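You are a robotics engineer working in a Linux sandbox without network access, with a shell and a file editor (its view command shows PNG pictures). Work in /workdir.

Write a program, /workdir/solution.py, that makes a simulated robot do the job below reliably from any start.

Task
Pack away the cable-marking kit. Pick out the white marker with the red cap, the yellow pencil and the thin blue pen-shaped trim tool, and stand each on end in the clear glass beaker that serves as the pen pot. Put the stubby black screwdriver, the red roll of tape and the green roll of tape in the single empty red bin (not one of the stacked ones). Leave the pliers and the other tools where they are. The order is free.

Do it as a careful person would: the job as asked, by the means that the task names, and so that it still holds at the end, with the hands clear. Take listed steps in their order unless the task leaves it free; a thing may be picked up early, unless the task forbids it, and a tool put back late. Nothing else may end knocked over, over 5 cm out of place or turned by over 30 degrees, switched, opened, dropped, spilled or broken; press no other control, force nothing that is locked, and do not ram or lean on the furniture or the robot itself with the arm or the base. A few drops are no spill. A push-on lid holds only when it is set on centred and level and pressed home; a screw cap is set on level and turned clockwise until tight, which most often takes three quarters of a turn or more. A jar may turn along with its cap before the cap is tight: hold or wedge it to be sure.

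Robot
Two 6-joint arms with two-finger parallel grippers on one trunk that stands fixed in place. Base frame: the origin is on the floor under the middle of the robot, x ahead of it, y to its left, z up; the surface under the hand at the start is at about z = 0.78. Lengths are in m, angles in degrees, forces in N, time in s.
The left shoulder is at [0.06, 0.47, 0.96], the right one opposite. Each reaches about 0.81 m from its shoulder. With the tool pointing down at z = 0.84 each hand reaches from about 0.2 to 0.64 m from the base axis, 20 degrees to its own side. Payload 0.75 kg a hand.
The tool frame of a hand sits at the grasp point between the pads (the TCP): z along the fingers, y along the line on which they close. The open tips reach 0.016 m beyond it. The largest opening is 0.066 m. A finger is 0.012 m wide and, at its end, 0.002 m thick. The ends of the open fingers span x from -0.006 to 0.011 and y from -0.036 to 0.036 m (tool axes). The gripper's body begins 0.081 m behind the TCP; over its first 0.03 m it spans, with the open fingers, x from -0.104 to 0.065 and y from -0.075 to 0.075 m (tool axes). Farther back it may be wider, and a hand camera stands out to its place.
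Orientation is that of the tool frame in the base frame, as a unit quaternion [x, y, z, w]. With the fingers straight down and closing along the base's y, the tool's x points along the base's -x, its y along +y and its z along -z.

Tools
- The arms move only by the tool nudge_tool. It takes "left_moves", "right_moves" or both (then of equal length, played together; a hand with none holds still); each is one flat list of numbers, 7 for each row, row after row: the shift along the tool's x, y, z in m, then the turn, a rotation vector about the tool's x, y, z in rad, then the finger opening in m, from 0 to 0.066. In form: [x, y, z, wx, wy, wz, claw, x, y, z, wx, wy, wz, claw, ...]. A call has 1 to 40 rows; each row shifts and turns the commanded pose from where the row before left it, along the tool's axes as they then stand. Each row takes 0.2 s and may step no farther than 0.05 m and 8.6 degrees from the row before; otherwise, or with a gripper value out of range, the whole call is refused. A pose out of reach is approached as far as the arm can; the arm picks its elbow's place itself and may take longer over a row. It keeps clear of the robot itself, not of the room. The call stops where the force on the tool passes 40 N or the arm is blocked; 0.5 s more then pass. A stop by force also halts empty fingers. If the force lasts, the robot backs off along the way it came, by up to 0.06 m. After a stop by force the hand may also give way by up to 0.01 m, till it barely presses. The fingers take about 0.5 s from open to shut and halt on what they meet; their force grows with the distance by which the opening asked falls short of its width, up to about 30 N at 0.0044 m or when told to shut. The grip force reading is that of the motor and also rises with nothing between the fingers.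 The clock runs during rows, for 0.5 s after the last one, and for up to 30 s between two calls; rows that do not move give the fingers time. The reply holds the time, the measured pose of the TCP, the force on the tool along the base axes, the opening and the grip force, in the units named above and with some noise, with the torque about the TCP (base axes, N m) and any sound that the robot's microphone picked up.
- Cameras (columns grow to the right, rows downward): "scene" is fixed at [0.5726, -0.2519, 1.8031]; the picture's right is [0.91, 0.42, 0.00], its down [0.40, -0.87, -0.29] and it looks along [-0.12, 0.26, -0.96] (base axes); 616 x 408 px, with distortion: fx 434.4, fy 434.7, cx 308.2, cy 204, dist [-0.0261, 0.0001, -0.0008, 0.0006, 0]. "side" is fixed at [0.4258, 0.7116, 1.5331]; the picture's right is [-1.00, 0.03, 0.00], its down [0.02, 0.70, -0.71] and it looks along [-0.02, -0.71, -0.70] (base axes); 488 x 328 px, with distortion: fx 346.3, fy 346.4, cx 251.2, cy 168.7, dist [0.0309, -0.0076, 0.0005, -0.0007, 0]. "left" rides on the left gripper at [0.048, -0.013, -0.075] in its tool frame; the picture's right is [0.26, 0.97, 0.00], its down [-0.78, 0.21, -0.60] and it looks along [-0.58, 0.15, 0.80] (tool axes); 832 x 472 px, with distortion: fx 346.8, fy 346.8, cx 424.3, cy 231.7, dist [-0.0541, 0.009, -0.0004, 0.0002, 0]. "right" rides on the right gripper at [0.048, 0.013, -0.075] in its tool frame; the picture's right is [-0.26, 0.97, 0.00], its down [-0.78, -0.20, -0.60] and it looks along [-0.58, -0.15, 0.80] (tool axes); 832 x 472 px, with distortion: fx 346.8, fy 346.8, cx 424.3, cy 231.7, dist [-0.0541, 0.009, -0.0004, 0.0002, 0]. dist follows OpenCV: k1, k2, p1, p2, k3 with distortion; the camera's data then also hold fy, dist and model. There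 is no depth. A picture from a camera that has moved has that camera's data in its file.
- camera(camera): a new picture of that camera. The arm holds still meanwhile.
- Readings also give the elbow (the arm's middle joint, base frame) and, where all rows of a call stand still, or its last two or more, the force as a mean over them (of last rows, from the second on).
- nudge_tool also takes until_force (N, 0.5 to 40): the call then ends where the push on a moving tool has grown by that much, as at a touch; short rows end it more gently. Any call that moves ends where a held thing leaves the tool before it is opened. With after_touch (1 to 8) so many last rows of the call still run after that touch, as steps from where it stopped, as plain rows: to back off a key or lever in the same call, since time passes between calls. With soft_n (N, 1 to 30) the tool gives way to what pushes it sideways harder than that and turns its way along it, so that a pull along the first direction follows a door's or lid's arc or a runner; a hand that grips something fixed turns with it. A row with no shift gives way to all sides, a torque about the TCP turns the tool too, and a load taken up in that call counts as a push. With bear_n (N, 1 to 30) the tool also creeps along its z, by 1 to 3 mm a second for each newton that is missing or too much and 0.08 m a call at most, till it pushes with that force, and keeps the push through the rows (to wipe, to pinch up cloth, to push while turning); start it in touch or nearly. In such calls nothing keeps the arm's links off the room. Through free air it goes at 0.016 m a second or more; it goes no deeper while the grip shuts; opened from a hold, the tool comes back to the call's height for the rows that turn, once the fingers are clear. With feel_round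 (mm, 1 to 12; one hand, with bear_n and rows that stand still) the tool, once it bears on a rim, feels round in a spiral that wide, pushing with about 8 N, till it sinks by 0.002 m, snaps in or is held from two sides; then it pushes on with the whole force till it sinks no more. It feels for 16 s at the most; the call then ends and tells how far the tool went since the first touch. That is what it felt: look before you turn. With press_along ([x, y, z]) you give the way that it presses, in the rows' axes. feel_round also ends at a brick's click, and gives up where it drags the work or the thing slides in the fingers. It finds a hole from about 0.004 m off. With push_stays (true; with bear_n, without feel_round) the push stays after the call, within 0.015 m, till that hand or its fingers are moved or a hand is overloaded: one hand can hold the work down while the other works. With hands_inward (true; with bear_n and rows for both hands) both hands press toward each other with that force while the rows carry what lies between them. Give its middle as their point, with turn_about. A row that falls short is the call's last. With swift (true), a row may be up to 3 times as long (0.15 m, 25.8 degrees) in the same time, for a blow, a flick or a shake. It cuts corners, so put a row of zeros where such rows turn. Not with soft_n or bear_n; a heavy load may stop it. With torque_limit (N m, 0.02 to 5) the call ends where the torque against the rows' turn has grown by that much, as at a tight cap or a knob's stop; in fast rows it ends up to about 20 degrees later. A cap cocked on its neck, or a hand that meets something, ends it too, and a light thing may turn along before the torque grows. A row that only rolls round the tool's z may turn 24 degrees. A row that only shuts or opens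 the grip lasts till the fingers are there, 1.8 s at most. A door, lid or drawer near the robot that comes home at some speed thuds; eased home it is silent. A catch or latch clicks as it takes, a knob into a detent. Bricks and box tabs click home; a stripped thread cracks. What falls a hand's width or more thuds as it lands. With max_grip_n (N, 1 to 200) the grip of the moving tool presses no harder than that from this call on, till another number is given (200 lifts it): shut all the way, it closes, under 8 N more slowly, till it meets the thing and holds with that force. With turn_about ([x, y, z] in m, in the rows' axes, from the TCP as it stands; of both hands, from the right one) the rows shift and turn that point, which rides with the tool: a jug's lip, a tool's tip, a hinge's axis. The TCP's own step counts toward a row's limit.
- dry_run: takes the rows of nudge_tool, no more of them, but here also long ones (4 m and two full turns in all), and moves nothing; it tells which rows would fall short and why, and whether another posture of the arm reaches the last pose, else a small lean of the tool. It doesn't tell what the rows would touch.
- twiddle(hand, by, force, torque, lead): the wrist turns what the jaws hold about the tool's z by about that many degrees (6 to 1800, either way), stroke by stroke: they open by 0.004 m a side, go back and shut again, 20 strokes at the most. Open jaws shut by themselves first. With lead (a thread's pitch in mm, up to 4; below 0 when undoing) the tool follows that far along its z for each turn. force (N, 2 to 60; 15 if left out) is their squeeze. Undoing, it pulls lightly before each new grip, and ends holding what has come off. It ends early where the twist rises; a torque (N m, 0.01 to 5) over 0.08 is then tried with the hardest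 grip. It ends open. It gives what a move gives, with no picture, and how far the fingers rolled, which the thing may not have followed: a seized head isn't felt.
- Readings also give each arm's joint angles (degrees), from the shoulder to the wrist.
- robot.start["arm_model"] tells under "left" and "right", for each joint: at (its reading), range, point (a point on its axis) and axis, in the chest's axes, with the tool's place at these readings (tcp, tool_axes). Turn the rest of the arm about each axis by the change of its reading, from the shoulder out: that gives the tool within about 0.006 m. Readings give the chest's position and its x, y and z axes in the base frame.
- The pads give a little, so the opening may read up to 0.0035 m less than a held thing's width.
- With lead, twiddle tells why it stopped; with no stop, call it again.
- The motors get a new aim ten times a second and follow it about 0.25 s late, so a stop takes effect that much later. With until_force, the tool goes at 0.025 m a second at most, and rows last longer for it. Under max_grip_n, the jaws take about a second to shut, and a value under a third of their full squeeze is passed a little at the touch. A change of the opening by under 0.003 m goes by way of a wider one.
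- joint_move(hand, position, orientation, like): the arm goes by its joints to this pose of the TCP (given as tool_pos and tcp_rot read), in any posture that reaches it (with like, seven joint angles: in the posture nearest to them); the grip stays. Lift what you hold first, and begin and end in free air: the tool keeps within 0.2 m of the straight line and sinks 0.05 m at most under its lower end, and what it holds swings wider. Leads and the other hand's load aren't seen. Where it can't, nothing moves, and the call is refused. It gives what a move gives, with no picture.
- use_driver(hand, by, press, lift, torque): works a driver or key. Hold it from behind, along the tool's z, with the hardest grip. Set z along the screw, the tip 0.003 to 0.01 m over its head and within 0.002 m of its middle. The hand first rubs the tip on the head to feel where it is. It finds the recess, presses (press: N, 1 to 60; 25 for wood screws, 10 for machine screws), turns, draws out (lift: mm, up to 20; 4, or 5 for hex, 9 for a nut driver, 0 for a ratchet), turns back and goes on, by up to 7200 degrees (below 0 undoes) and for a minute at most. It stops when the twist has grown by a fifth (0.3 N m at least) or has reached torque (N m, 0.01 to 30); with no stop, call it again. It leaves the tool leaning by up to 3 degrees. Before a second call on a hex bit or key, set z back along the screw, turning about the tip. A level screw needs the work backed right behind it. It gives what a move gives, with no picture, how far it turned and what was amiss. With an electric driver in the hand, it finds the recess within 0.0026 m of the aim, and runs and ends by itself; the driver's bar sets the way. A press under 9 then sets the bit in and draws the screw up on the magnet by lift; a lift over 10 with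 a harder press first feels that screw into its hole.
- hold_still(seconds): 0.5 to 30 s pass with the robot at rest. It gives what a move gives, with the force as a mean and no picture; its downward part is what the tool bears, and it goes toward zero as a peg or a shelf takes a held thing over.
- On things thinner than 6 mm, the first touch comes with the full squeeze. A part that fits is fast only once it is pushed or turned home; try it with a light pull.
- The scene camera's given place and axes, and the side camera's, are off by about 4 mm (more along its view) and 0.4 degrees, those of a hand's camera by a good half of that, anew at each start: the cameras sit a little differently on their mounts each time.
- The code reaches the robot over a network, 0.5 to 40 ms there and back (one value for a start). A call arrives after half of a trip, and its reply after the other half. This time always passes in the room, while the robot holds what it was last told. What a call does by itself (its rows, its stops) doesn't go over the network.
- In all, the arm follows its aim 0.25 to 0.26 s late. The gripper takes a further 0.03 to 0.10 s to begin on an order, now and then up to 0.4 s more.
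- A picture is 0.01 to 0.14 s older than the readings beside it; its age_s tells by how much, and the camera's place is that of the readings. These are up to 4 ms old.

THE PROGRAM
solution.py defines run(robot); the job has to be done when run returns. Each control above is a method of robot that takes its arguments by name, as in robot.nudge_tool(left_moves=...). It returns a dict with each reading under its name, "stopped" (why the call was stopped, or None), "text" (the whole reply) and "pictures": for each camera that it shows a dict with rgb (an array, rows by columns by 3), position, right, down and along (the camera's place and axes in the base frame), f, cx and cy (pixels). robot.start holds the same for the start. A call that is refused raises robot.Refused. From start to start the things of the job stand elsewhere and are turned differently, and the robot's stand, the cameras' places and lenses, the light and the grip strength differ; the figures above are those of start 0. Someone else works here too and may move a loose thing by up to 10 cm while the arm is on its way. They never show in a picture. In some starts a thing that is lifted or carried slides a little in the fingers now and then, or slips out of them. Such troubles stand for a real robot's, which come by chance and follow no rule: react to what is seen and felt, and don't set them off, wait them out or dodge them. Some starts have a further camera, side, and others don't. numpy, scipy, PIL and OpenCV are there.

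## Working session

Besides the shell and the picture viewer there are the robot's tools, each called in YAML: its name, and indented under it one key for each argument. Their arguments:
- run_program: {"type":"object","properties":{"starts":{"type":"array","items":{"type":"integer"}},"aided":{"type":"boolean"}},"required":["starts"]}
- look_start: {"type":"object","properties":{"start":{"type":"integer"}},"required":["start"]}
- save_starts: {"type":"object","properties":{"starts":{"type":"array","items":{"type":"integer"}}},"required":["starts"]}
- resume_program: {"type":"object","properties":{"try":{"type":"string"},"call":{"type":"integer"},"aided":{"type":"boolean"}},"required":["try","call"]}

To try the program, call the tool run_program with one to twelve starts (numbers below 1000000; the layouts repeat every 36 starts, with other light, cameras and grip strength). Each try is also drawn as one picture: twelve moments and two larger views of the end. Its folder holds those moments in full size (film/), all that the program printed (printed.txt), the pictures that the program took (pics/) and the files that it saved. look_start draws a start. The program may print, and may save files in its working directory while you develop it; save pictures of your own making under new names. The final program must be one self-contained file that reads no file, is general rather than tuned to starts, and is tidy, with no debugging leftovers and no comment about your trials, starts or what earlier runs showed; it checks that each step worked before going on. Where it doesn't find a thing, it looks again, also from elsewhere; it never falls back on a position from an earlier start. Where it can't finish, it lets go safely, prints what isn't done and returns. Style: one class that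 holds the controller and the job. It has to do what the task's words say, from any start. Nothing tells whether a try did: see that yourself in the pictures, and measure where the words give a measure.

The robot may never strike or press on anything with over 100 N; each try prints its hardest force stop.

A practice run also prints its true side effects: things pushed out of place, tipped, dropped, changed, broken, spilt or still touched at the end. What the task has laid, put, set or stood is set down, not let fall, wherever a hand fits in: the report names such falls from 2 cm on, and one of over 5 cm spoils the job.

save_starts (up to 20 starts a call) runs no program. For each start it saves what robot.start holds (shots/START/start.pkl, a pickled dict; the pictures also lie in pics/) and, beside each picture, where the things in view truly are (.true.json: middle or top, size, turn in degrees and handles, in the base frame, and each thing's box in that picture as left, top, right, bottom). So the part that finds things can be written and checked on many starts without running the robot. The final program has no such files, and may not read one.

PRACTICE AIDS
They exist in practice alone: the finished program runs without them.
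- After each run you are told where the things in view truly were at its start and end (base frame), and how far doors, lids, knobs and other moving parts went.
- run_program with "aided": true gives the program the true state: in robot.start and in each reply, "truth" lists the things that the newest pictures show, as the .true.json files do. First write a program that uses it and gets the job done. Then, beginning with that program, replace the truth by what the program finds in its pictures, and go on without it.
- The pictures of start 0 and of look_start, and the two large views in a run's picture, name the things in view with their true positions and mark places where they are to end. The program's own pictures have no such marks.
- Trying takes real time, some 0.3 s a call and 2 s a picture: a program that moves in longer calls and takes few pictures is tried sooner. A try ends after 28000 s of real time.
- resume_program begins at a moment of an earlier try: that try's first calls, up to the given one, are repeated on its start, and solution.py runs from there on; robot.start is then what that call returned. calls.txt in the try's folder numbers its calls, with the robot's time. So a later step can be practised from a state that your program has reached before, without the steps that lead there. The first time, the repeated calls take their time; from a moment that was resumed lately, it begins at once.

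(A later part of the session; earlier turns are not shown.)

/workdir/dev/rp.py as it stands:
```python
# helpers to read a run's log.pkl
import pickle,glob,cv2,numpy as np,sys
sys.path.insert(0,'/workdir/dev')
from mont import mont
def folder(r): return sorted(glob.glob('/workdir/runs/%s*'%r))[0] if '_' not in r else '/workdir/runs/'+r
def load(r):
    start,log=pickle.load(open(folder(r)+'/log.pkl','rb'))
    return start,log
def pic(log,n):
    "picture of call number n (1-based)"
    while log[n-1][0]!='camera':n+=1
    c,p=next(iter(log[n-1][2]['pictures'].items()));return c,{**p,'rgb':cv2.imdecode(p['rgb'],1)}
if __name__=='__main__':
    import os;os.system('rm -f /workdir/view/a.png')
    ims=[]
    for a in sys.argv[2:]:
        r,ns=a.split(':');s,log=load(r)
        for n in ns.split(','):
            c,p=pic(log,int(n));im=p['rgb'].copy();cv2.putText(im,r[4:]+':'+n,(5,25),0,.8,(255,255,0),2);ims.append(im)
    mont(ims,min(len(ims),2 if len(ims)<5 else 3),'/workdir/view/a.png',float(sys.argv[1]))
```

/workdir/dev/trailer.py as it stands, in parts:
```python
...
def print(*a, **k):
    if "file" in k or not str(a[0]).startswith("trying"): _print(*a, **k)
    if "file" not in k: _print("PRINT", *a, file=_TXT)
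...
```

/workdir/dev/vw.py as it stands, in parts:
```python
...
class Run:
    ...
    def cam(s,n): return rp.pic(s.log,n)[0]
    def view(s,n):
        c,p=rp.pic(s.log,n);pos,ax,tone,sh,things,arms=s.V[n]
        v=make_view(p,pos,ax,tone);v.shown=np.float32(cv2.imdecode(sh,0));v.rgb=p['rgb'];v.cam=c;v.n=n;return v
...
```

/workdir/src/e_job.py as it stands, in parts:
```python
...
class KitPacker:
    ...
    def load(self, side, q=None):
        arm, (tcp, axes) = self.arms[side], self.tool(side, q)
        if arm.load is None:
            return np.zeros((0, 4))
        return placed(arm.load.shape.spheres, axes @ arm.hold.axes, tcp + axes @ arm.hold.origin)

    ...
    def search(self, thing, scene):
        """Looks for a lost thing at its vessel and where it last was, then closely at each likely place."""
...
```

run_program:
  starts: [158,159,160,161,162,163,164,165,166,167,168,169]

```text
start 158: the program ran to its end; ended at 540 s after 201 calls; force stops 0; side effects: resistor was pushed out of place; picture: runs/022_start158/film.png
truly, at the start (base frame, m): marker pen middle [0.394, 0.285, 0.789], turned -17.0 degrees; lab beaker middle [0.418, 0.09, 0.827], turned 177.0 degrees; pencil middle [0.321, 0.157, 0.783], turned 164.0 degrees; trim tool middle [0.27, 0.015, 0.783], turned -49.0 degrees; stubby screwdriver middle [0.478, -0.334, 0.796], turned 144.0 degrees; stacking parts bin middle [0.501, -0.08, 0.82], turned 2.0 degrees; insulating tape middle [0.42, -0.234, 0.789], turned -175.0 degrees; insulating tape middle [0.697, 0.2, 0.789], turned 36.0 degrees
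truly, at the end (base frame, m): marker pen middle [0.401, 0.084, 0.85], turned 71.0 degrees; lab beaker middle [0.418, 0.09, 0.827], turned 177.0 degrees; pencil middle [0.413, 0.08, 0.839], turned -40.0 degrees; trim tool middle [0.424, 0.073, 0.842], turned 77.0 degrees; stubby screwdriver middle [0.501, -0.096, 0.817], turned 93.0 degrees; stacking parts bin middle [0.501, -0.08, 0.82], turned 2.0 degrees; insulating tape middle [0.5, -0.044, 0.792], turned -171.0 degrees; insulating tape middle [0.505, -0.131, 0.792], turned -46.0 degrees; black test probe middle [0.43, -0.694, 0.79], turned -87.0 degrees; red test probe middle [0.43, -0.721, 0.79], turned -87.0 degrees; blackened fuse middle [0.57, -0.4, 0.783], turned 10.0 degrees
truly, parts that move: spray button slides from 0 (shut) to 6 (open) mm: -0 at the start, -0 to -0 on the way, -0 at the end

start 159: the program ran to its end; ended at 418 s after 159 calls; force stops 0; side effects: none; picture: runs/022_start159/film.png
truly, at the start (base frame, m): marker pen middle [0.394, 0.283, 0.789], turned -140.0 degrees; lab beaker middle [0.473, 0.063, 0.827], turned 167.0 degrees; pencil middle [0.291, 0.137, 0.783], turned -74.0 degrees; trim tool middle [0.329, -0.001, 0.783], turned -115.0 degrees; stubby screwdriver middle [0.291, -0.309, 0.796], turned 117.0 degrees; stacking parts bin middle [0.397, -0.098, 0.82], turned -91.0 degrees; insulating tape middle [0.474, -0.262, 0.789], turned -134.0 degrees; insulating tape middle [0.609, 0.178, 0.789], turned -100.0 degrees
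truly, at the end (base frame, m): marker pen middle [0.475, 0.075, 0.851], turned -43.0 degrees; lab beaker middle [0.473, 0.063, 0.827], turned 166.0 degrees; pencil middle [0.472, 0.056, 0.837], turned 51.0 degrees; trim tool middle [0.485, 0.06, 0.84], turned 116.0 degrees; stubby screwdriver middle [0.379, -0.099, 0.819], turned -2.0 degrees; stacking parts bin middle [0.397, -0.098, 0.82], turned -91.0 degrees; insulating tape middle [0.425, -0.103, 0.792], turned -56.0 degrees; insulating tape middle [0.353, -0.098, 0.792], turned 148.0 degrees; black test probe middle [0.43, -0.694, 0.79], turned -87.0 degrees; red test probe middle [0.43, -0.721, 0.79], turned -87.0 degrees; blackened fuse middle [0.57, -0.4, 0.783], turned 10.0 degrees
truly, parts that move: spray button slides from 0 (shut) to 6 (open) mm: -0 at the start, -0 to -0 on the way, -0 at the end

start 160: the program ran to its end; ended at 420 s after 154 calls; force stops 0; side effects: none; picture: runs/022_start160/film.png
truly, at the start (base frame, m): marker pen middle [0.535, 0.312, 0.789], turned 123.0 degrees; lab beaker middle [0.463, 0.086, 0.827], turned -148.0 degrees; pencil middle [0.413, 0.261, 0.783], turned 175.0 degrees; trim tool middle [0.334, 0.078, 0.783], turned 20.0 degrees; stubby screwdriver middle [0.37, -0.328, 0.796], turned 89.0 degrees; stacking parts bin middle [0.367, -0.133, 0.82], turned -137.0 degrees; insulating tape middle [0.532, -0.345, 0.789], turned 27.0 degrees; insulating tape middle [0.614, 0.18, 0.789], turned -166.0 degrees
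truly, at the end (base frame, m): marker pen middle [0.456, 0.072, 0.85], turned 118.0 degrees; lab beaker middle [0.463, 0.086, 0.827], turned -148.0 degrees; pencil middle [0.465, 0.082, 0.837], turned -108.0 degrees; trim tool middle [0.472, 0.077, 0.841], turned 45.0 degrees; stubby screwdriver middle [0.372, -0.13, 0.818], turned 131.0 degrees; stacking parts bin middle [0.367, -0.133, 0.82], turned -137.0 degrees; insulating tape middle [0.391, -0.149, 0.792], turned 50.0 degrees; insulating tape middle [0.334, -0.113, 0.792], turned 40.0 degrees; black test probe middle [0.48, -0.694, 0.79], turned -87.0 degrees
truly, parts that move: spray button slides from 0 (shut) to 6 (open) mm: -0 at the start, -0 to -0 on the way, -0 at the end

start 161: the program ran to its end; ended at 442 s after 166 calls; force stops 0; side effects: none; picture: runs/022_start161/film.png
truly, at the start (base frame, m): marker pen middle [0.533, 0.244, 0.789], turned 97.0 degrees; lab beaker middle [0.504, 0.077, 0.827], turned 124.0 degrees; pencil middle [0.406, 0.264, 0.783], turned -121.0 degrees; trim tool middle [0.371, 0.166, 0.783], turned -84.0 degrees; stubby screwdriver middle [0.401, -0.297, 0.796], turned -42.0 degrees; stacking parts bin middle [0.432, -0.071, 0.82], turned -93.0 degrees; insulating tape middle [0.518, -0.309, 0.789], turned 137.0 degrees; insulating tape middle [0.606, 0.239, 0.789], turned -24.0 degrees
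truly, at the end (base frame, m): marker pen middle [0.513, 0.07, 0.852], turned 69.0 degrees; lab beaker middle [0.504, 0.077, 0.827], turned 123.0 degrees; pencil middle [0.498, 0.075, 0.837], turned 46.0 degrees; trim tool middle [0.501, 0.063, 0.837], turned -109.0 degrees; stubby screwdriver middle [0.422, -0.072, 0.819], turned 11.0 degrees; stacking parts bin middle [0.432, -0.071, 0.82], turned -93.0 degrees; insulating tape middle [0.469, -0.074, 0.792], turned -179.0 degrees; insulating tape middle [0.398, -0.077, 0.792], turned -137.0 degrees; black test probe middle [0.48, -0.644, 0.79], turned -87.0 degrees; red test probe middle [0.48, -0.671, 0.79], turned -87.0 degrees
truly, parts that move: spray button slides from 0 (shut) to 6 (open) mm: -0 at the start, -0 to -0 on the way, -0 at the end

start 162: the program ran to its end; ended at 487 s after 175 calls; force stops 0; side effects: none; picture: runs/022_start162/film.png
truly, at the start (base frame, m): marker pen middle [0.533, 0.322, 0.789], turned -101.0 degrees; lab beaker middle [0.551, 0.069, 0.827], turned -100.0 degrees; pencil middle [0.435, 0.085, 0.783], turned -10.0 degrees; trim tool middle [0.336, 0.102, 0.783], turned 68.0 degrees; stubby screwdriver middle [0.427, -0.366, 0.796], turned -53.0 degrees; stacking parts bin middle [0.401, -0.191, 0.82], turned 21.0 degrees; insulating tape middle [0.552, -0.297, 0.789], turned -131.0 degrees; insulating tape middle [0.66, 0.202, 0.789], turned 115.0 degrees; nine volt battery middle [0.66, -0.17, 0.804], turned -102.0 degrees; power resistor middle [0.64, -0.3, 0.785], turned -75.0 degrees
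truly, at the end (base frame, m): marker pen middle [0.566, 0.078, 0.851], turned -86.0 degrees; lab beaker middle [0.551, 0.069, 0.827], turned -100.0 degrees; pencil middle [0.553, 0.059, 0.837], turned -112.0 degrees; trim tool middle [0.55, 0.082, 0.839], turned -80.0 degrees; stubby screwdriver middle [0.412, -0.212, 0.819], turned 109.0 degrees; stacking parts bin middle [0.401, -0.191, 0.82], turned 21.0 degrees; insulating tape middle [0.393, -0.169, 0.792], turned -102.0 degrees; insulating tape middle [0.419, -0.238, 0.792], turned 93.0 degrees; black test probe middle [0.48, -0.694, 0.79], turned -87.0 degrees
truly, parts that move: spray button slides from 0 (shut) to 6 (open) mm: -0 at the start, -0 to -0 on the way, -0 at the end

start 163: the program ran to its end; ended at 473 s after 179 calls; force stops 0; side effects: none; picture: runs/022_start163/film.png
truly, at the start (base frame, m): marker pen middle [0.492, 0.29, 0.789], turned -106.0 degrees; lab beaker middle [0.466, 0.048, 0.827], turned -150.0 degrees; pencil middle [0.342, 0.148, 0.783], turned 11.0 degrees; trim tool middle [0.352, 0.011, 0.783], turned 22.0 degrees; stubby screwdriver middle [0.344, -0.389, 0.796], turned 106.0 degrees; stacking parts bin middle [0.335, -0.167, 0.82], turned 147.0 degrees; insulating tape middle [0.481, -0.376, 0.789], turned 18.0 degrees; insulating tape middle [0.684, 0.141, 0.789], turned -40.0 degrees
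truly, at the end (base frame, m): marker pen middle [0.47, 0.044, 0.847], turned -34.0 degrees; lab beaker middle [0.466, 0.048, 0.827], turned -150.0 degrees; pencil middle [0.462, 0.034, 0.838], turned -96.0 degrees; trim tool middle [0.48, 0.053, 0.84], turned -74.0 degrees; stubby screwdriver middle [0.406, -0.178, 0.819], turned 61.0 degrees; stacking parts bin middle [0.405, -0.182, 0.82], turned 148.0 degrees; insulating tape middle [0.392, -0.201, 0.792], turned -11.0 degrees; insulating tape middle [0.43, -0.14, 0.792], turned -106.0 degrees; blackened fuse middle [0.57, -0.45, 0.783], turned 10.0 degrees; black test probe middle [0.43, -0.744, 0.79], turned -87.0 degrees
truly, parts that move: spray button slides from 0 (shut) to 6 (open) mm: -0 at the start, -0 to -0 on the way, -0 at the end

start 164: the program ran to its end; ended at 512 s after 184 calls; force stops 0; side effects: none; picture: runs/022_start164/film.png
truly, at the start (base frame, m): marker pen middle [0.334, 0.334, 0.789], turned -165.0 degrees; lab beaker middle [0.462, 0.174, 0.827], turned 65.0 degrees; pencil middle [0.306, 0.213, 0.783], turned -107.0 degrees; trim tool middle [0.284, 0.164, 0.783], turned 90.0 degrees; stubby screwdriver middle [0.282, -0.219, 0.796], turned -39.0 degrees; stacking parts bin middle [0.358, -0.022, 0.82], turned -157.0 degrees; insulating tape middle [0.45, -0.276, 0.789], turned -5.0 degrees; insulating tape middle [0.566, 0.238, 0.789], turned 63.0 degrees; nine volt battery middle [0.61, -0.12, 0.804], turned -102.0 degrees; pliers middle [0.673, 0.128, 0.788], turned 18.0 degrees
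truly, at the end (base frame, m): marker pen middle [0.467, 0.162, 0.85], turned 150.0 degrees; lab beaker middle [0.462, 0.174, 0.827], turned 65.0 degrees; pencil middle [0.481, 0.176, 0.841], turned 64.0 degrees; trim tool middle [0.473, 0.171, 0.839], turned -130.0 degrees; stubby screwdriver middle [0.36, -0.015, 0.819], turned 114.0 degrees; stacking parts bin middle [0.358, -0.022, 0.82], turned -157.0 degrees; insulating tape middle [0.371, -0.043, 0.792], turned 22.0 degrees; insulating tape middle [0.339, 0.022, 0.792], turned -57.0 degrees; black test probe middle [0.43, -0.644, 0.79], turned -87.0 degrees; glass fuse middle [0.58, -0.45, 0.783], turned -20.0 degrees
truly, parts that move: spray button slides from 0 (shut) to 6 (open) mm: -0 at the start, -0 to -0 on the way, -0 at the end

start 165: the program ran to its end; ended at 512 s after 184 calls; force stops 0; side effects: none; picture: runs/022_start165/film.png
truly, at the start (base frame, m): marker pen middle [0.536, 0.231, 0.789], turned -60.0 degrees; lab beaker middle [0.593, -0.06, 0.827], turned 112.0 degrees; pencil middle [0.378, 0.098, 0.783], turned -30.0 degrees; trim tool middle [0.464, -0.01, 0.783], turned -128.0 degrees; stubby screwdriver middle [0.369, -0.392, 0.796], turned 80.0 degrees; stacking parts bin middle [0.448, -0.165, 0.82], turned -1.0 degrees; insulating tape middle [0.567, -0.339, 0.789], turned -96.0 degrees; insulating tape middle [0.617, 0.12, 0.789], turned 4.0 degrees
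truly, at the end (base frame, m): marker pen middle [0.582, -0.064, 0.851], turned -33.0 degrees; lab beaker middle [0.593, -0.06, 0.827], turned 112.0 degrees; pencil middle [0.61, -0.053, 0.842], turned 101.0 degrees; trim tool middle [0.611, -0.071, 0.844], turned 51.0 degrees; stubby screwdriver middle [0.449, -0.189, 0.819], turned 91.0 degrees; stacking parts bin middle [0.448, -0.165, 0.82], turned -1.0 degrees; insulating tape middle [0.449, -0.144, 0.792], turned -92.0 degrees; insulating tape middle [0.448, -0.216, 0.792], turned -43.0 degrees
truly, parts that move: spray button slides from 0 (shut) to 6 (open) mm: -0 at the start, -0 to -0 on the way, -0 at the end

start 166: the program ran to its end; ended at 453 s after 171 calls; force stops 0; side effects: none; picture: runs/022_start166/film.png
truly, at the start (base frame, m): marker pen middle [0.49, 0.298, 0.789], turned -165.0 degrees; lab beaker middle [0.469, 0.095, 0.827], turned -3.0 degrees; pencil middle [0.316, 0.178, 0.783], turned 12.0 degrees; trim tool middle [0.346, 0.061, 0.783], turned 106.0 degrees; stubby screwdriver middle [0.382, -0.379, 0.796], turned -24.0 degrees; stacking parts bin middle [0.417, -0.093, 0.82], turned -112.0 degrees; insulating tape middle [0.544, -0.312, 0.789], turned 143.0 degrees; insulating tape middle [0.621, 0.206, 0.789], turned -94.0 degrees; nine volt battery middle [0.66, -0.17, 0.804], turned -102.0 degrees; power resistor middle [0.64, -0.3, 0.785], turned -75.0 degrees
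truly, at the end (base frame, m): marker pen middle [0.469, 0.077, 0.851], turned 144.0 degrees; lab beaker middle [0.469, 0.095, 0.827], turned -3.0 degrees; pencil middle [0.477, 0.099, 0.837], turned 118.0 degrees; trim tool middle [0.481, 0.086, 0.84], turned -143.0 degrees; stubby screwdriver middle [0.416, -0.089, 0.818], turned 153.0 degrees; stacking parts bin middle [0.417, -0.093, 0.82], turned -112.0 degrees; insulating tape middle [0.445, -0.103, 0.792], turned 177.0 degrees; insulating tape middle [0.379, -0.086, 0.792], turned 134.0 degrees; black test probe middle [0.48, -0.694, 0.79], turned -87.0 degrees
truly, parts that move: spray button slides from 0 (shut) to 6 (open) mm: -0 at the start, -0 to -0 on the way, -0 at the end

start 167: the program ran to its end; ended at 543 s after 193 calls; force stops 0; side effects: none; picture: runs/022_start167/film.png
truly, at the start (base frame, m): marker pen middle [0.534, 0.273, 0.789], turned -92.0 degrees; lab beaker middle [0.399, 0.144, 0.827], turned -138.0 degrees; pencil middle [0.44, 0.319, 0.783], turned -150.0 degrees; trim tool middle [0.546, 0.11, 0.783], turned -9.0 degrees; stubby screwdriver middle [0.404, -0.197, 0.796], turned 100.0 degrees; stacking parts bin middle [0.533, -0.058, 0.82], turned 179.0 degrees; insulating tape middle [0.564, -0.25, 0.789], turned 115.0 degrees; insulating tape middle [0.619, 0.232, 0.789], turned -172.0 degrees
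truly, at the end (base frame, m): marker pen middle [0.384, 0.141, 0.851], turned 73.0 degrees; lab beaker middle [0.399, 0.144, 0.827], turned -138.0 degrees; pencil middle [0.41, 0.134, 0.841], turned -127.0 degrees; trim tool middle [0.397, 0.13, 0.838], turned -130.0 degrees; stubby screwdriver middle [0.544, -0.054, 0.836], turned 88.0 degrees; stacking parts bin middle [0.533, -0.058, 0.82], turned 179.0 degrees; insulating tape middle [0.541, -0.092, 0.811], turned 106.0 degrees; insulating tape middle [0.542, -0.085, 0.792], turned 175.0 degrees; black test probe middle [0.48, -0.644, 0.79], turned -87.0 degrees; red test probe middle [0.48, -0.672, 0.79], turned -87.0 degrees

start 168: the program ran to its end; ended at 452 s after 160 calls; force stops 0; side effects: none; picture: runs/022_start168/film.png
truly, at the start (base frame, m): marker pen middle [0.383, 0.304, 0.789], turned -16.0 degrees; lab beaker middle [0.478, 0.205, 0.827], turned -78.0 degrees; pencil middle [0.316, 0.192, 0.783], turned -28.0 degrees; trim tool middle [0.299, 0.002, 0.783], turned 55.0 degrees; stubby screwdriver middle [0.294, -0.189, 0.796], turned -73.0 degrees; stacking parts bin middle [0.467, -0.047, 0.82], turned -1.0 degrees; insulating tape middle [0.496, -0.287, 0.789], turned -120.0 degrees; insulating tape middle [0.671, 0.224, 0.789], turned 174.0 degrees; nine volt battery middle [0.61, -0.12, 0.804], turned -102.0 degrees; pliers middle [0.673, 0.128, 0.788], turned 18.0 degrees
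truly, at the end (base frame, m): marker pen middle [0.478, 0.188, 0.85], turned 143.0 degrees; lab beaker middle [0.478, 0.205, 0.827], turned -78.0 degrees; pencil middle [0.493, 0.198, 0.841], turned -109.0 degrees; trim tool middle [0.487, 0.194, 0.84], turned -149.0 degrees; stubby screwdriver middle [0.481, -0.061, 0.816], turned 80.0 degrees; stacking parts bin middle [0.467, -0.047, 0.82], turned -1.0 degrees; insulating tape middle [0.473, -0.098, 0.792], turned 32.0 degrees; insulating tape middle [0.473, -0.025, 0.792], turned 135.0 degrees; black test probe middle [0.43, -0.644, 0.79], turned -87.0 degrees; red test probe middle [0.43, -0.672, 0.79], turned -87.0 degrees; glass fuse middle [0.58, -0.45, 0.783], turned -20.0 degrees; blackened fuse middle [0.57, -0.35, 0.783], turned 10.0 degrees
truly, parts that move: spray button slides from 0 (shut) to 6 (open) mm: -0 at the start, -0 to -0 on the way, -0 at the end

start 169: the program ran to its end; ended at 525 s after 194 calls; force stops 0; side effects: none; picture: runs/022_start169/film.png
truly, at the start (base frame, m): marker pen middle [0.387, 0.221, 0.789], turned -35.0 degrees; lab beaker middle [0.51, 0.058, 0.827], turned 121.0 degrees; pencil middle [0.313, 0.043, 0.783], turned -80.0 degrees; trim tool middle [0.301, 0.08, 0.783], turned 90.0 degrees; stubby screwdriver middle [0.271, -0.325, 0.796], turned -27.0 degrees; stacking parts bin middle [0.374, -0.129, 0.82], turned 90.0 degrees; insulating tape middle [0.397, -0.269, 0.789], turned 24.0 degrees; insulating tape middle [0.507, 0.216, 0.789], turned -1.0 degrees; nine volt battery middle [0.61, -0.17, 0.804], turned -102.0 degrees
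truly, at the end (base frame, m): marker pen middle [0.493, 0.055, 0.851], turned -68.0 degrees; lab beaker middle [0.51, 0.058, 0.827], turned 121.0 degrees; pencil middle [0.515, 0.056, 0.836], turned 91.0 degrees; trim tool middle [0.511, 0.048, 0.84], turned 168.0 degrees; stubby screwdriver middle [0.386, -0.129, 0.818], turned 177.0 degrees; stacking parts bin middle [0.374, -0.129, 0.82], turned 90.0 degrees; insulating tape middle [0.35, -0.133, 0.792], turned 42.0 degrees; insulating tape middle [0.421, -0.131, 0.792], turned -31.0 degrees; black test probe middle [0.43, -0.694, 0.79], turned -87.0 degrees; red test probe middle [0.43, -0.722, 0.79], turned -87.0 degrees; blackened fuse middle [0.57, -0.4, 0.783], turned 10.0 degrees
truly, parts that move: spray button slides from 0 (shut) to 6 (open) mm: -0 at the start, -0 to -0 on the way, -0 at the end
```

```bash
cd /workdir; grep -E "PRINT|STOP|SEARCH|PICK|DRAG|release table|plan drag" runs/022_start158/log.txt | cut -c1-130; grep -c . /dev/null; for d in runs/022*; do echo $d $(grep -E "PRINT|SEARCH|DRAG" $d/log.txt | sed 's/PRINT trying again: //' | cut -c1-60 | tr '\n' ';'); done; grep "camera" runs/022_start158/calls.txt | head -3; cd dev; python3 - <<'E'
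from vw import *
R=Run('022_start158');ns=[n for n in R.V if R.cam(n)=='scene'];print(ns)
a,b=R.view(ns[0]).rgb,R.view(ns[-1]).rgb
cv2.imwrite('/workdir/view/a.png',cv2.resize(np.vstack([a,b]),None,fx=1.9,fy=1.9,interpolation=cv2.INTER_CUBIC)[...,::-1])
E
```

```text
PICK t=36 n=14 green tape left > table
  release table 0.2 [ 0.342 -0.128 -0.525  0.   ] 1.3s
PICK t=96 n=29 green tape right > bin
PICK t=147 n=49 red tape right > bin
PICK t=200 n=69 screwdriver right > bin
   STOP 77 stopped in row 11 (right hand): the held thing left the tool; the commanded pose is now the measured one
PRINT trying again: stopped in row 11 (right hand): the held thing left the tool; the commanded pose is now the measured one
PICK t=255 n=84 screwdriver right > bin
PICK t=302 n=104 trim tool left > beaker
PICK t=368 n=134 pencil left > beaker
PRINT trying again: the pencil is not between the fingers
PICK t=402 n=151 pencil left > beaker
PICK t=470 n=177 marker left > beaker
0
runs/022_start158 stopped in row 11 (right hand): the held thing left the tool;the pencil is not between the fingers;
runs/022_start159
runs/022_start160
runs/022_start161 the screwdriver is not where it was;
runs/022_start162
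runs/022_start163 the bin is not where it was;
runs/022_start164 SEARCH t=41 n=14 screwdriver;the screwdriver is not where it was;
runs/022_start165 SEARCH t=46 n=14 screwdriver;
runs/022_start166 the red tape is not where it was;the arm fell short;
runs/022_start167 SEARCH t=37 n=14 beaker;the trim tool is not between the fingers;
runs/022_start168
runs/022_start169 SEARCH t=42 n=14 screwdriver;the trim tool is not where it was;
3 3.5 s camera
5 7.5 s camera
6 10.8 s camera
[3, 14, 29, 39, 48, 49, 59, 68, 69, 84, 94, 103, 104, 121, 125, 132, 134, 151, 164, 168, 175, 177, 188, 192, 199, 201]
```

View /workdir/view/a.png

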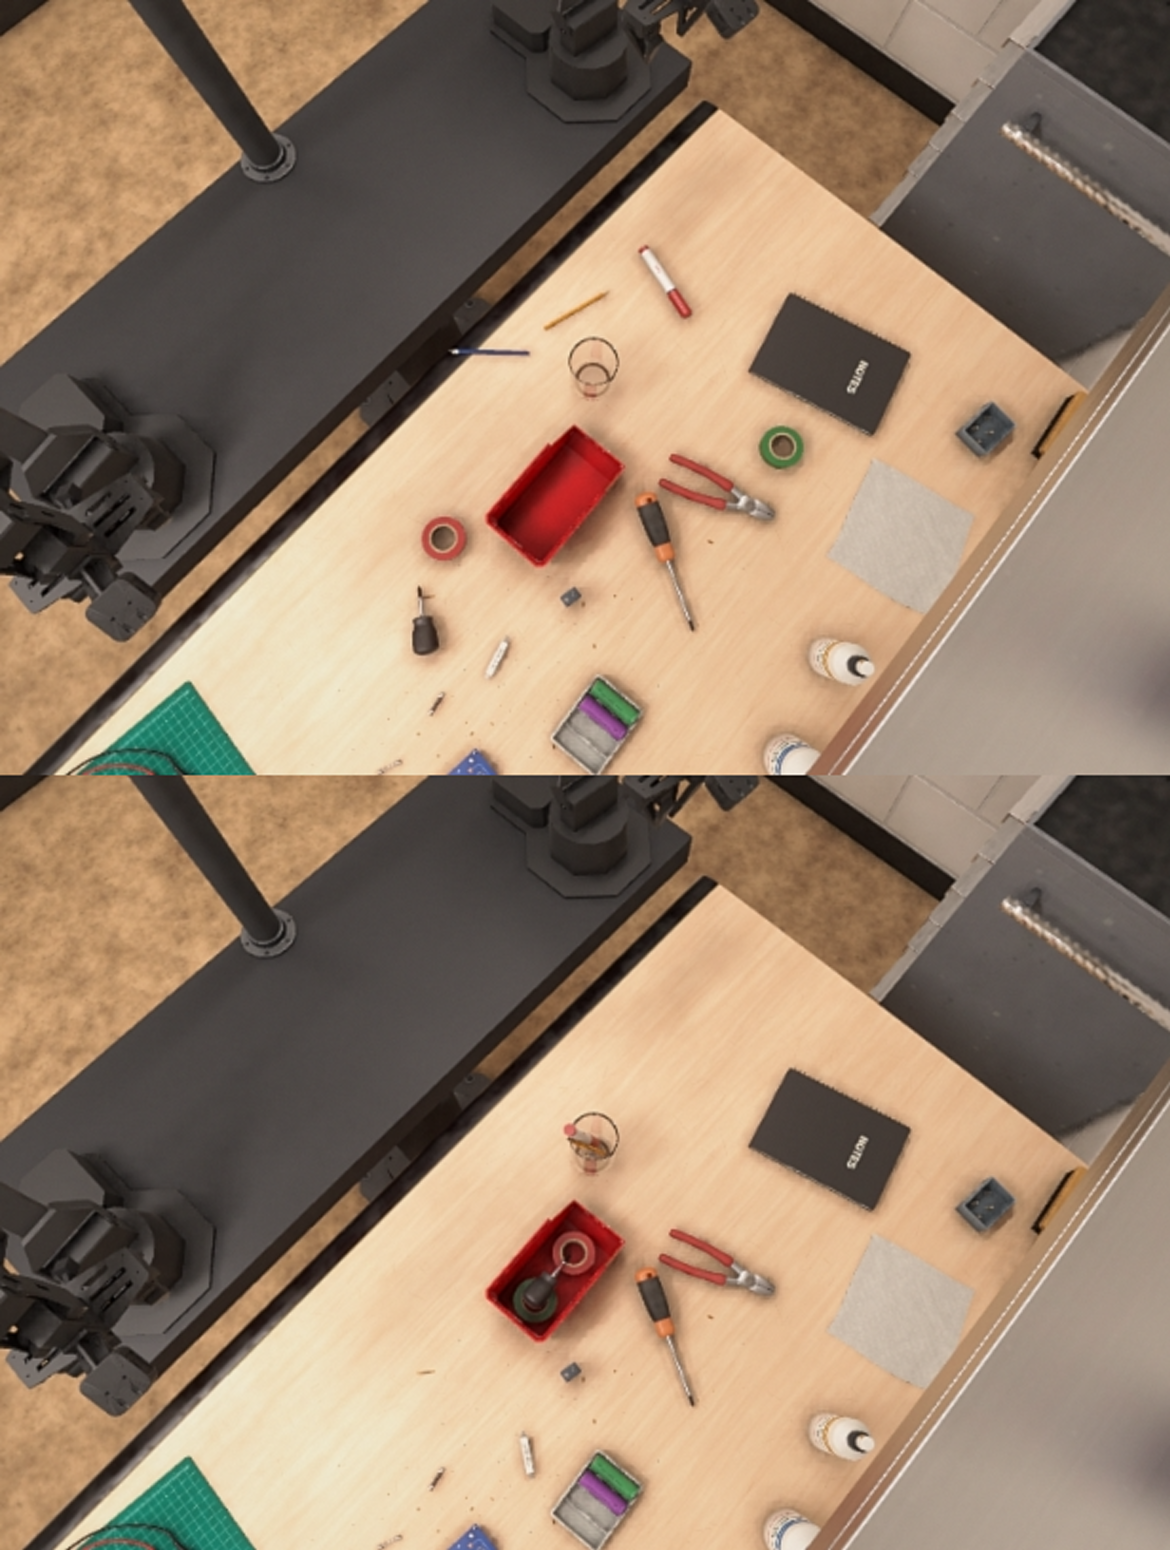

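```bash
cd /workdir; awk '/PICK t=200/{f=1} f' runs/022_start158/log.txt | grep -vE "table (bin|beaker|marker|pencil|trim|red|green)" | cut -c1-150 | head -30; cd dev; python3 - <<'E'
from vw import *
R=Run('022_start158')
ims=[R.view(n).rgb[230:408,170:380] for n in (69,84,94)]
cv2.imwrite('/workdir/view/a.png',cv2.resize(np.hstack(ims),None,fx=2.2,fy=2.2,interpolation=cv2.INTER_CUBIC)[...,::-1])
E
```

```text
PICK t=200 n=69 screwdriver right > bin
   glide 70 r to [ 497.9 -356.3  879.8] off [-0.5 -0.2 -0. ] 0.4 deg Fz 1.8 w 0.0662 
   grain 71 False 0.80 shift [ 0.8 -0.6 -0.1] 0.3s
   table screwdriver table 1 0.012 True 0.84 sh 1.00 [ 494.  -354.   796.5] yaw 144  0.2s
   glide 72 r to [ 491.5 -352.2  824.8] off [-1.2 -0.7  0. ] 0.5 deg Fz 4.5 w 0.054 
   grain 73 False 0.70 shift [-0.2 -1.  -0.6] 0.2s
   table screwdriver table 1 0.012 True 0.81 sh 1.00 [ 493.5 -354.8  796.5] yaw 144  0.2s
   glide 74 r to [ 491.  -353.   802.8] off [-0.4  0.5  0.7] 0.5 deg Fz 5.8 w 0.054 
   grip 75 r 0.0 -> 0.0338 22.3 F [-2.0, -1.5, 6.2]
   way [ 0.  0. 77.] edge gap 192.8
   glide 76 r to [ 491.  -353.   879.8] off [-0.9 -1.4 -2.8] 0.2 deg Fz -11.0 w 0.0338 HOLD 
PUT t=238 n=76 right bin
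  release bin 4.1 [ 0.002 -0.051  1.601  0.    -0.05   0.008] 2.5s
   STOP 77 stopped in row 11 (right hand): the held thing left the tool; the commanded pose is now the measured one
PRINT trying again: stopped in row 11 (right hand): the held thing left the tool; the commanded pose is now the measured one
BACK_OFF t=243 n=77 
TAKE_STOCK t=249 n=82 
   table screwdriver table 1 0.55 0.86 sh 1.00 [ 580.  -298.7  796.5] yaw 166  0.7s
  plan screwdriver bin right 1.0+1.4 w6 p0 c0 [ 2.000e-03 -5.200e-02  7.887e+00  2.530e-01  1.690e-01  2.000e-03] 7.7s
PICK t=255 n=84 screwdriver right > bin
   glide 85 r to [ 531.5 -286.4  876. ] off [0.1 0.3 0.1] 0.4 deg Fz -0.2 w 0.0658 
   grain 86 False 0.73 shift [0.2 0.3 0.5] 0.3s
   table screwdriver table 1 0.012 True 0.90 sh 1.00 [ 579.2 -299.7  796.5] yaw 167  0.2s
   glide 87 r to [ 530.5 -288.6  821. ] off [ 1.7 -0.8  1.5] 0.5 deg Fz 5.4 w 0.0261 
   grain 88 False NONE 0.5s
   table screwdriver table 1 0.012 True 0.85 sh 0.41 [ 579.7 -299.5  796.5] yaw 167  0.2s
   glide 89 r to [ 531.  -288.4  799. ] off [1.  0.1 0.7] 0.3 deg Fz 5.4 w 0.0261 
   grip 90 r 0.0 -> 0.005 21.7 F [-1.3, -1.6, 4.7]
   way [ 0.  0. 77.] edge gap 267.7
   glide 91 r to [ 531.  -288.4  876. ] off [-1.3  0.4 -2.2] 0.1 deg Fz -10.5 w 0.005 HOLD 
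```

View /workdir/view/a.png

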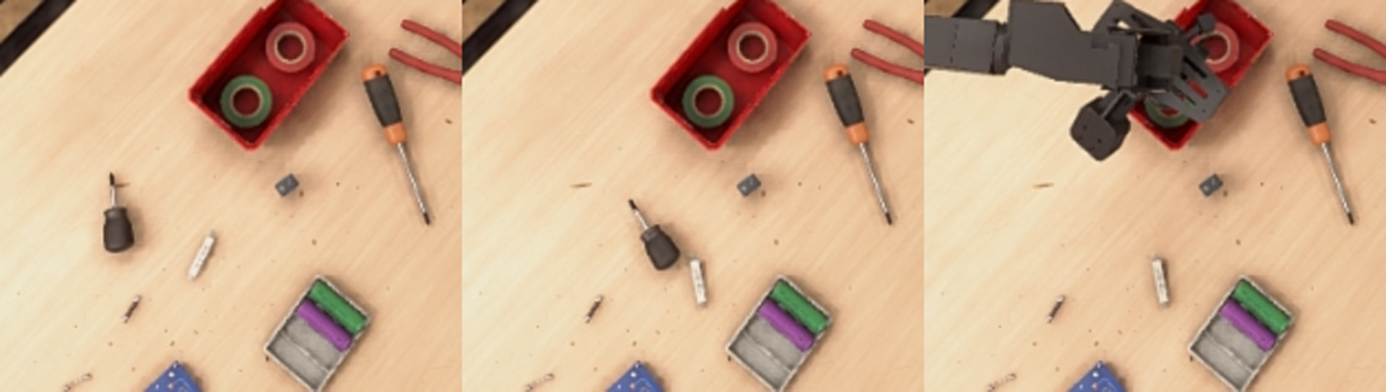

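```bash
cd /workdir/dev; cat > slips.py <<'E'
from vw import *
import re
for d in sorted(glob.glob('/workdir/runs/0[12]*')):
    try:L=open(d+'/log.txt').read().split('\n')
    except: continue
    log=None
    for i,l in enumerate(L):
        if l.startswith('PICK'):name,side=l.split(' ',3)[3].split(' >')[0].rsplit(' ',1)
        m=re.match(r'   STOP (\d+) stopped in row (\d+).*left the tool',l)
        if m:
            log=log or rp.load(d.split('/')[-1])[1];n=int(m[1]);p=np.array(log[n-1][2][side+'_tool_pos']);p0=np.array(log[n-2][2][side+'_tool_pos'])
            f=next((re.search(r'([\d.]+) sh [\d.]+ \[\s*([-\d.]+)\s+([-\d.]+)',x) for x in L[i:] if re.match(r'\s+(table|home) '+name,x)),None)
            print(d[14:],name,'row',m[2],'of',len(log[n-1][1][side+'_moves'])//7,'from',(p0-[0,0,.78])*1e3,'moved',(p-p0)*1e3,'rest',f and (f[1],np.float64([f[2],f[3]])-p[:2]*1e3))
E
python3 slips.py; cd ..; grep -B7 -A3 "arm fell short" runs/022_start166/log.txt | cut -c1-140; grep -B9 "not between" runs/022_start167/log.txt runs/022_start158/log.txt | cut -c14-150; grep -h "table screwdriver" runs/022_start16[459]/log.txt | cut -c1-110 | awk '$5!="2" || $6!="0.13"' | grep -v "0.55 0.[56]" | head -30
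```

```text
010_start13 green tape row 7 of 7 from [635.1 201.7  26.9] moved [ 0.3 -0.1 74.2] rest ('0.85', array([  9.3, -20.6]))
010_start13 pencil row 7 of 7 from [373.8 107.3  18.5] moved [-0.9 -1.9 75.5] rest ('0.94', array([-49.2, -42.7]))
010_start20 pencil row 1 of 35 from [265.7 213.8  96.1] moved [ 1.3 -0.5  2.1] rest ('0.89', array([32.5, 30. ]))
011_start22 trim tool row 4 of 7 from [302.4  49.7  20. ] moved [ 0.5 -4.  28.6] rest ('0.91', array([28. , 52.3]))
011_start33 pencil row 7 of 7 from [323.5 219.6  17.7] moved [ 3.2  0.6 75.5] rest ('0.87', array([ 29.3, -29.7]))
015_start34 trim tool row 1 of 22 from [255.8 167.6  97.7] moved [ 1.5 -2.9  3.6] rest ('0.50', array([ 443.3, -524.8]))
015_start73 screwdriver row 17 of 25 from [ 317.8 -437.   101.8] moved [ 31.4 185.3  38.6] rest ('0.91', array([ 19.2, -57.6]))
015_start73 screwdriver row 7 of 7 from [ 367.2 -303.5   21.2] moved [ 1.1  0.6 78.2] rest ('0.91', array([ 5.5, -9.9]))
015_start75 screwdriver row 11 of 17 from [ 318.9 -189.3   97.1] moved [ 184.4 -103.7  -12.9] rest ('0.85', array([-66.4,  64.9]))
016_start123 screwdriver row 7 of 7 from [ 305.5 -341.7   20.1] moved [-1.5  3.3 78.4] rest ('0.89', array([ 6.3, 11.7]))
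017_start132 screwdriver row 7 of 7 from [ 496.5 -469.7   16.3] moved [ 3.3 -0.3 77.1] rest ('0.88', array([49.9, -8.8]))
018_start140 pencil row 2 of 2 from [370.5 195.4  20.5] moved [ 2.1 -2.1 14.4] rest ('0.87', array([-53.2, -13.3]))
018_start140 pencil row 9 of 40 from [427.5 195.7  96.9] moved [  3.6 -18.   53.6] rest ('0.91', array([58.3, 49.6]))
018_start142 screwdriver row 7 of 7 from [ 369.9 -259.9   19.1] moved [ 0.   1.9 76.4] rest ('0.86', array([-18.9, -42.4]))
018_start147 trim tool row 5 of 5 from [330.2  87.6  33.3] moved [57.6 -0.8 20.3] rest ('0.65', array([ 31. , -26.7]))
019_start155 screwdriver row 12 of 12 from [ 471.  -250.9   94.5] moved [-43.  162.9  38.1] rest ('0.62', array([ 348.8, -331.5]))
019_start155 trim tool row 7 of 7 from [463.1  86.4  25.7] moved [ 0.3  3.2 76. ] rest ('0.91', array([ 28.5, -19. ]))
021_start155 trim tool row 7 of 7 from [499.5 158.7  23.6] moved [-2.   0.8 75.5] rest ('0.92', array([ 26.4, -17. ]))
022_start158 screwdriver row 11 of 13 from [ 497.2 -351.3   95.9] moved [ 21.5 147.7  26.6] rest ('0.86', array([ 61.3, -95.1]))
   table beaker table 2 0.012 0.81 sh 1.00 [467.3  98.8 780. ] yaw 0  0.1s
   held red 0.88 sh 0.98 [0.5 0.2 0.3] swing 0.4
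   glide 161 l to [464.1  89.9 934.1] off [-1.  -1.2  0.6] 0.4 deg Fz 6.2 w 0.0159 HOLD 
   glide 162 l to [461.1  88.3 908.8] off [-1.8 -1.5  0.1] 0.4 deg Fz 5.4 w 0.0159 HOLD 
   grip 163 l 0.026999999999999996 -> 0.0268 0.1 F [0.7, 1.0, 4.6]
   glide 164 l to [ 461.1   88.3 1023.8] off [-1.5  0.   2. ] 0.2 deg Fz -9.8 w 0.0268 
CONFIRM t=443 n=164 marker
PRINT trying again: the arm fell short
BACK_OFF t=445 n=165 
TAKE_STOCK t=449 n=169 
   table bin table 1 0.012 0.87 sh 1.00 [415.5 -88.  780. ] yaw -111  0.1s
t167/log.txt-   glide 100 l to [543.3 157.7 819.8] off [ 0.9 -1.8  2. ] 0.3 deg Fz 2.3 w 0.0265 
t167/log.txt-   grain 101 False NONE 0.4s
t167/log.txt-   table trim tool table 1 0.012 True 0.97 sh 0.58 [537.1 107.7 783. ] yaw 81  0.2s
t167/log.txt-   glide 102 l to [543.3 158.5 797.8] off [ 2.7 -2.   1.9] 0.5 deg Fz 5.3 w 0.0265 
t167/log.txt-   glide 103 l to [543.3 158.5 795.3] off [ 2.7 -1.7  2.2] 0.5 deg Fz -3.9 w 0.0265 
t167/log.txt-   glide 104 l to [543.3 158.5 792.8] off [ 2.6 -1.6  4.7] 0.6 deg Fz 4.7 w 0.0265 
t167/log.txt-   relax 105 [547.3 155.6 800.6] [-16.8, 9.2, -0.9] 0.1
t167/log.txt-   touch left 2.4 w7
t167/log.txt-   grip 106 l 0.0 -> 0.0 22.1 F [-1.5, 1.1, 0.9]
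t167/log.txt:PRINT trying again: the trim tool is not between the fingers

t158/log.txt-   table pencil table 1 0.012 True 0.97 sh 0.57 [315.7 154.  783. ] yaw -106  0.1s
t158/log.txt-   glide 139 l to [300.2 105.3 797.8] off [ 1.7 -0.   0.6] 0.2 deg Fz 5.4 w 0.0269 
t158/log.txt-   glide 140 l to [300.2 105.3 795.3] off [0.9 0.2 2.7] 0.3 deg Fz 13.1 w 0.0268 
t158/log.txt-   relax 141 [301.3 105.1 798. ] [1.6, -2.3, -2.1] 0.3
t158/log.txt-   touch left -0.1 w7
t158/log.txt-   grip 142 l 0.0 -> 0.0052 22.2 F [2.1, -3.0, 0.3]
t158/log.txt-   way [22.9  0.  77. ] edge gap 57.6
t158/log.txt-   glide 143 l to [300.2 105.3 812.8] off [-0.  -0.4  2.1] 0.6 deg Fz -8.7 w 0.005 HOLD 
t158/log.txt-   glide 144 l to [323.2 105.3 832.8] off [-0.8 -0.2 -0.9] 0.1 deg Fz 1.9 w 0.0 HOLD 
t158/log.txt:PRINT trying again: the pencil is not between the fingers
   table screwdriver table 3 0.55 0.74 sh 0.71 [ 270.3 -196.9  796.5] yaw -37  2.3s
   table screwdriver table 2 0.012 0.82 sh 0.86 [ 270.1 -198.9  796.5] yaw -40  0.6s
   table screwdriver table 1 0.012 0.84 sh 0.63 [ 270.1 -196.9  796.5] yaw -37  0.2s
   table screwdriver table 1 0.012 0.84 sh 0.62 [ 269.6 -196.9  796.5] yaw -36  0.2s
   table screwdriver table 1 0.012 True 0.87 sh 0.80 [ 268.4 -198.1  796.5] yaw -39  0.2s
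   table screwdriver table 1 0.012 True 0.56 sh 0.43 [ 296.5 -162.5  796.5] yaw 14  0.2s
   table screwdriver table 1 0.012 0.60 sh 1.00 [ 299.5 -156.8  796.5] yaw 4  0.2s
   table screwdriver table 1 0.13 0.80 sh 1.00 [ 299.5 -156.7  796.5] yaw 4  0.3s
   table screwdriver table 1 0.012 True 0.86 sh 1.00 [ 298.5 -158.5  796.5] yaw 3  0.2s
   table screwdriver table 1 0.012 True 0.83 sh 1.00 [ 296.5 -158.5  796.5] yaw 4  0.2s
   table screwdriver table 2 0.13 0.39 sh 0.36 [394.2  45.7 796.5] yaw -54  0.4s
   table screwdriver table 1 0.55 0.71 sh 0.75 [ 362.3 -413.7  796.5] yaw 74  1.0s
   table screwdriver table 1 0.55 0.71 sh 0.75 [ 362.3 -413.7  796.5] yaw 74  1.0s
   table screwdriver table 3 0.55 0.73 sh 0.78 [ 363.5 -412.2  796.5] yaw 77  2.9s
   table screwdriver table 2 0.012 0.83 sh 0.93 [ 361.7 -414.1  796.5] yaw 79  0.5s
   table screwdriver table 1 0.012 0.83 sh 0.77 [ 363.  -413.7  796.5] yaw 75  0.2s
   table screwdriver table 1 0.012 0.84 sh 0.77 [ 362.7 -413.7  796.5] yaw 74  0.2s
   table screwdriver table 1 0.012 0.84 sh 0.77 [ 362.7 -413.8  796.5] yaw 74  0.1s
   table screwdriver table 1 0.012 True 0.85 sh 0.88 [ 358.2 -414.3  796.5] yaw 77  0.2s
   table screwdriver table 1 0.012 True 0.78 sh 0.90 [ 357.4 -414.6  796.5] yaw 77  0.2s
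   table screwdriver table 2 0.13 0.45 sh 0.66 [ 504.5 -175.7  796.5] yaw -101  0.5s
   table screwdriver table 2 0.012 0.86 sh 0.58 [ 246.6 -301.9  796.5] yaw -29  0.5s
   table screwdriver table 1 0.012 0.84 sh 0.42 [ 247.  -301.3  796.5] yaw -26  0.2s
   table screwdriver table 1 0.012 0.84 sh 0.41 [ 246.9 -301.8  796.5] yaw -26  0.2s
   table screwdriver table 1 0.012 0.84 sh 0.41 [ 246.5 -302.1  796.5] yaw -25  0.1s
   table screwdriver table 1 0.012 True 0.81 sh 0.45 [ 243.9 -305.4  796.5] yaw -25  0.2s
   table screwdriver table 1 0.012 True 0.83 sh 0.45 [ 242.9 -302.9  796.5] yaw -28  0.2s
   table screwdriver table 2 0.13 0.00 sh 0.00 [ 419.  -118.1  796.5] yaw 0  0.4s
```

```bash
cd /workdir/dev; python3 - <<'E'
from vw import *
s,log=rp.load('022_start166')
for n in(164,165):print(log[n-1][0],len(log[n-1][1].get('left_moves',[]))//7,log[n-1][2]['text'][:420],log[n-1][2]['left_joint angles'],'\n')
E
grep -A12 "PICK.*screwdriver" ../runs/022_start161/log.txt | head -12 | cut -c1-130; grep -B2 -A1 "SEARCH.*beaker" ../runs/022_start167/log.txt;  grep "table beaker" ../runs/022_start167/log.txt | head -8; grep "table screwdriver" ../runs/022_start169/log.txt | head -5
```

```text
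nudge_tool 9 time_s: 442.8
left_tool_pos: [0.4622, 0.0829, 1.0257]
left_tcp_rot: [0.246, 0.717, -0.183, 0.627]
left_force: [-3.6, 1.5, -9.8]
left_ft_torque: [-0.15, -0.28, 0.04]
left_gripper_width: 0.0268
left_gripper_force: 0.1
left_joint angles: [48.6, 13.2, 0.0, 114.4, 25.8, -31.5, -23.1]
left_elbow: [0.1432, 0.3765, 1.2389]
right_tool_pos: [0.3986, -0.0581, 1.0309]
right_tcp_rot: [-0.68, 0.703, 0.048, 0.203]
right_force: [-3. [48.6, 13.2, 0.0, 114.4, 25.8, -31.5, -23.1] 

nudge_tool 25 time_s: 445.0
left_tool_pos: [0.4555, 0.1566, 1.0318]
left_tcp_rot: [0.253, 0.813, -0.187, 0.489]
left_force: [9.2, -7.4, -4.3]
left_ft_torque: [-0.11, -0.27, 0.12]
left_gripper_width: 0.0268
left_gripper_force: 0.1
left_joint angles: [38.5, 0.1, 0.0, 117.2, 28.1, -0.5, -24.4]
left_elbow: [0.1064, 0.4328, 1.2609]
left hand out of reach, approached as far as the arm can: row 7 (row 7: the arm can't take that pose from [38.5, 0.1, 0.0, 117.2, 28.1, -0.5, -24.4] 

PICK t=152 n=54 screwdriver right > bin
   glide 55 r to [ 382.8 -283.9  879. ] off [ 0.6 -0.9  1.1] 0.1 deg Fz 1.4 w 0.0658 
   grain 56 False 0.79 shift [-1.5 -1.5 -0. ] 0.2s
   table screwdriver table 1 0.012 True 0.91 sh 1.00 [ 378.5 -282.   796.5] yaw -42  0.1s
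   glide 57 r to [ 381.5 -284.7  824. ] off [ 0.6 -1.4  0.4] 0.2 deg Fz 5.7 w 0.054 
   grain 58 False 0.76 shift [-0.5  0.1 -0. ] 0.3s
   table screwdriver table 1 0.012 True 0.77 sh 1.00 [ 422.8 -308.5  796.5] yaw -45  0.2s
PRINT trying again: the screwdriver is not where it was
BACK_OFF t=171 n=58 
TAKE_STOCK t=179 n=63 
   table bin table 1 0.012 0.91 sh 1.00 [432.5 -72.5 780. ] yaw -93  0.2s
   table beaker table 1 0.012 0.90 sh 1.00 [503.   76.3 780. ] yaw 0  0.0s
   table green tape table 1 0.012 0.84 sh 1.00 [608.7 229.5 789.5] yaw 0  0.1s
   table screwdriver table 1 0.012 0.90 sh 1.00 [ 403.7 -228.2  796.5] yaw 97  0.2s
SEARCH t=37 n=14 beaker
   glide 15 l to [489.8  55.7 961.9] off [2.2 0.1 1.9] 0.2 deg Fz -3.5 w 0.0661 
   table beaker table 1 0.55 0.66 sh 1.00 [390.5 137.8 780. ] yaw 0  0.2s
   table beaker table 5 0.55 0.68 sh 1.00 [389.2 138.  780. ] yaw 0  1.1s
   table beaker table 1 0.55 0.65 sh 1.00 [390.5 137.8 780. ] yaw 0  0.3s
   table beaker table 2 0.55 0.65 sh 1.00 [389.8 138.  780. ] yaw 0  0.5s
   table beaker table 2 0.012 0.75 sh 1.00 [389.3 139.  780. ] yaw 0  0.1s
   table beaker table 1 0.012 0.89 sh 1.00 [389.8 137.5 780. ] yaw 0  0.0s
   table beaker table 1 0.012 0.89 sh 1.00 [389.8 137.5 780. ] yaw 0  0.0s
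   table beaker table 1 0.012 0.89 sh 1.00 [389.8 137.5 780. ] yaw 0  0.0s
   table screwdriver table 1 0.55 0.62 sh 0.41 [ 246.8 -301.7  796.5] yaw -26  0.7s
   table screwdriver table 5 0.55 0.59 sh 0.30 [ 673.3 -381.5  796.5] yaw -120  4.7s
   table screwdriver table 1 0.55 0.62 sh 0.39 [ 246.  -302.7  796.5] yaw -25  0.8s
   table screwdriver table 3 0.55 0.66 sh 0.39 [ 244.5 -299.7  796.5] yaw -26  2.1s
   table screwdriver table 2 0.012 0.86 sh 0.58 [ 246.6 -301.9  796.5] yaw -29  0.5s
```

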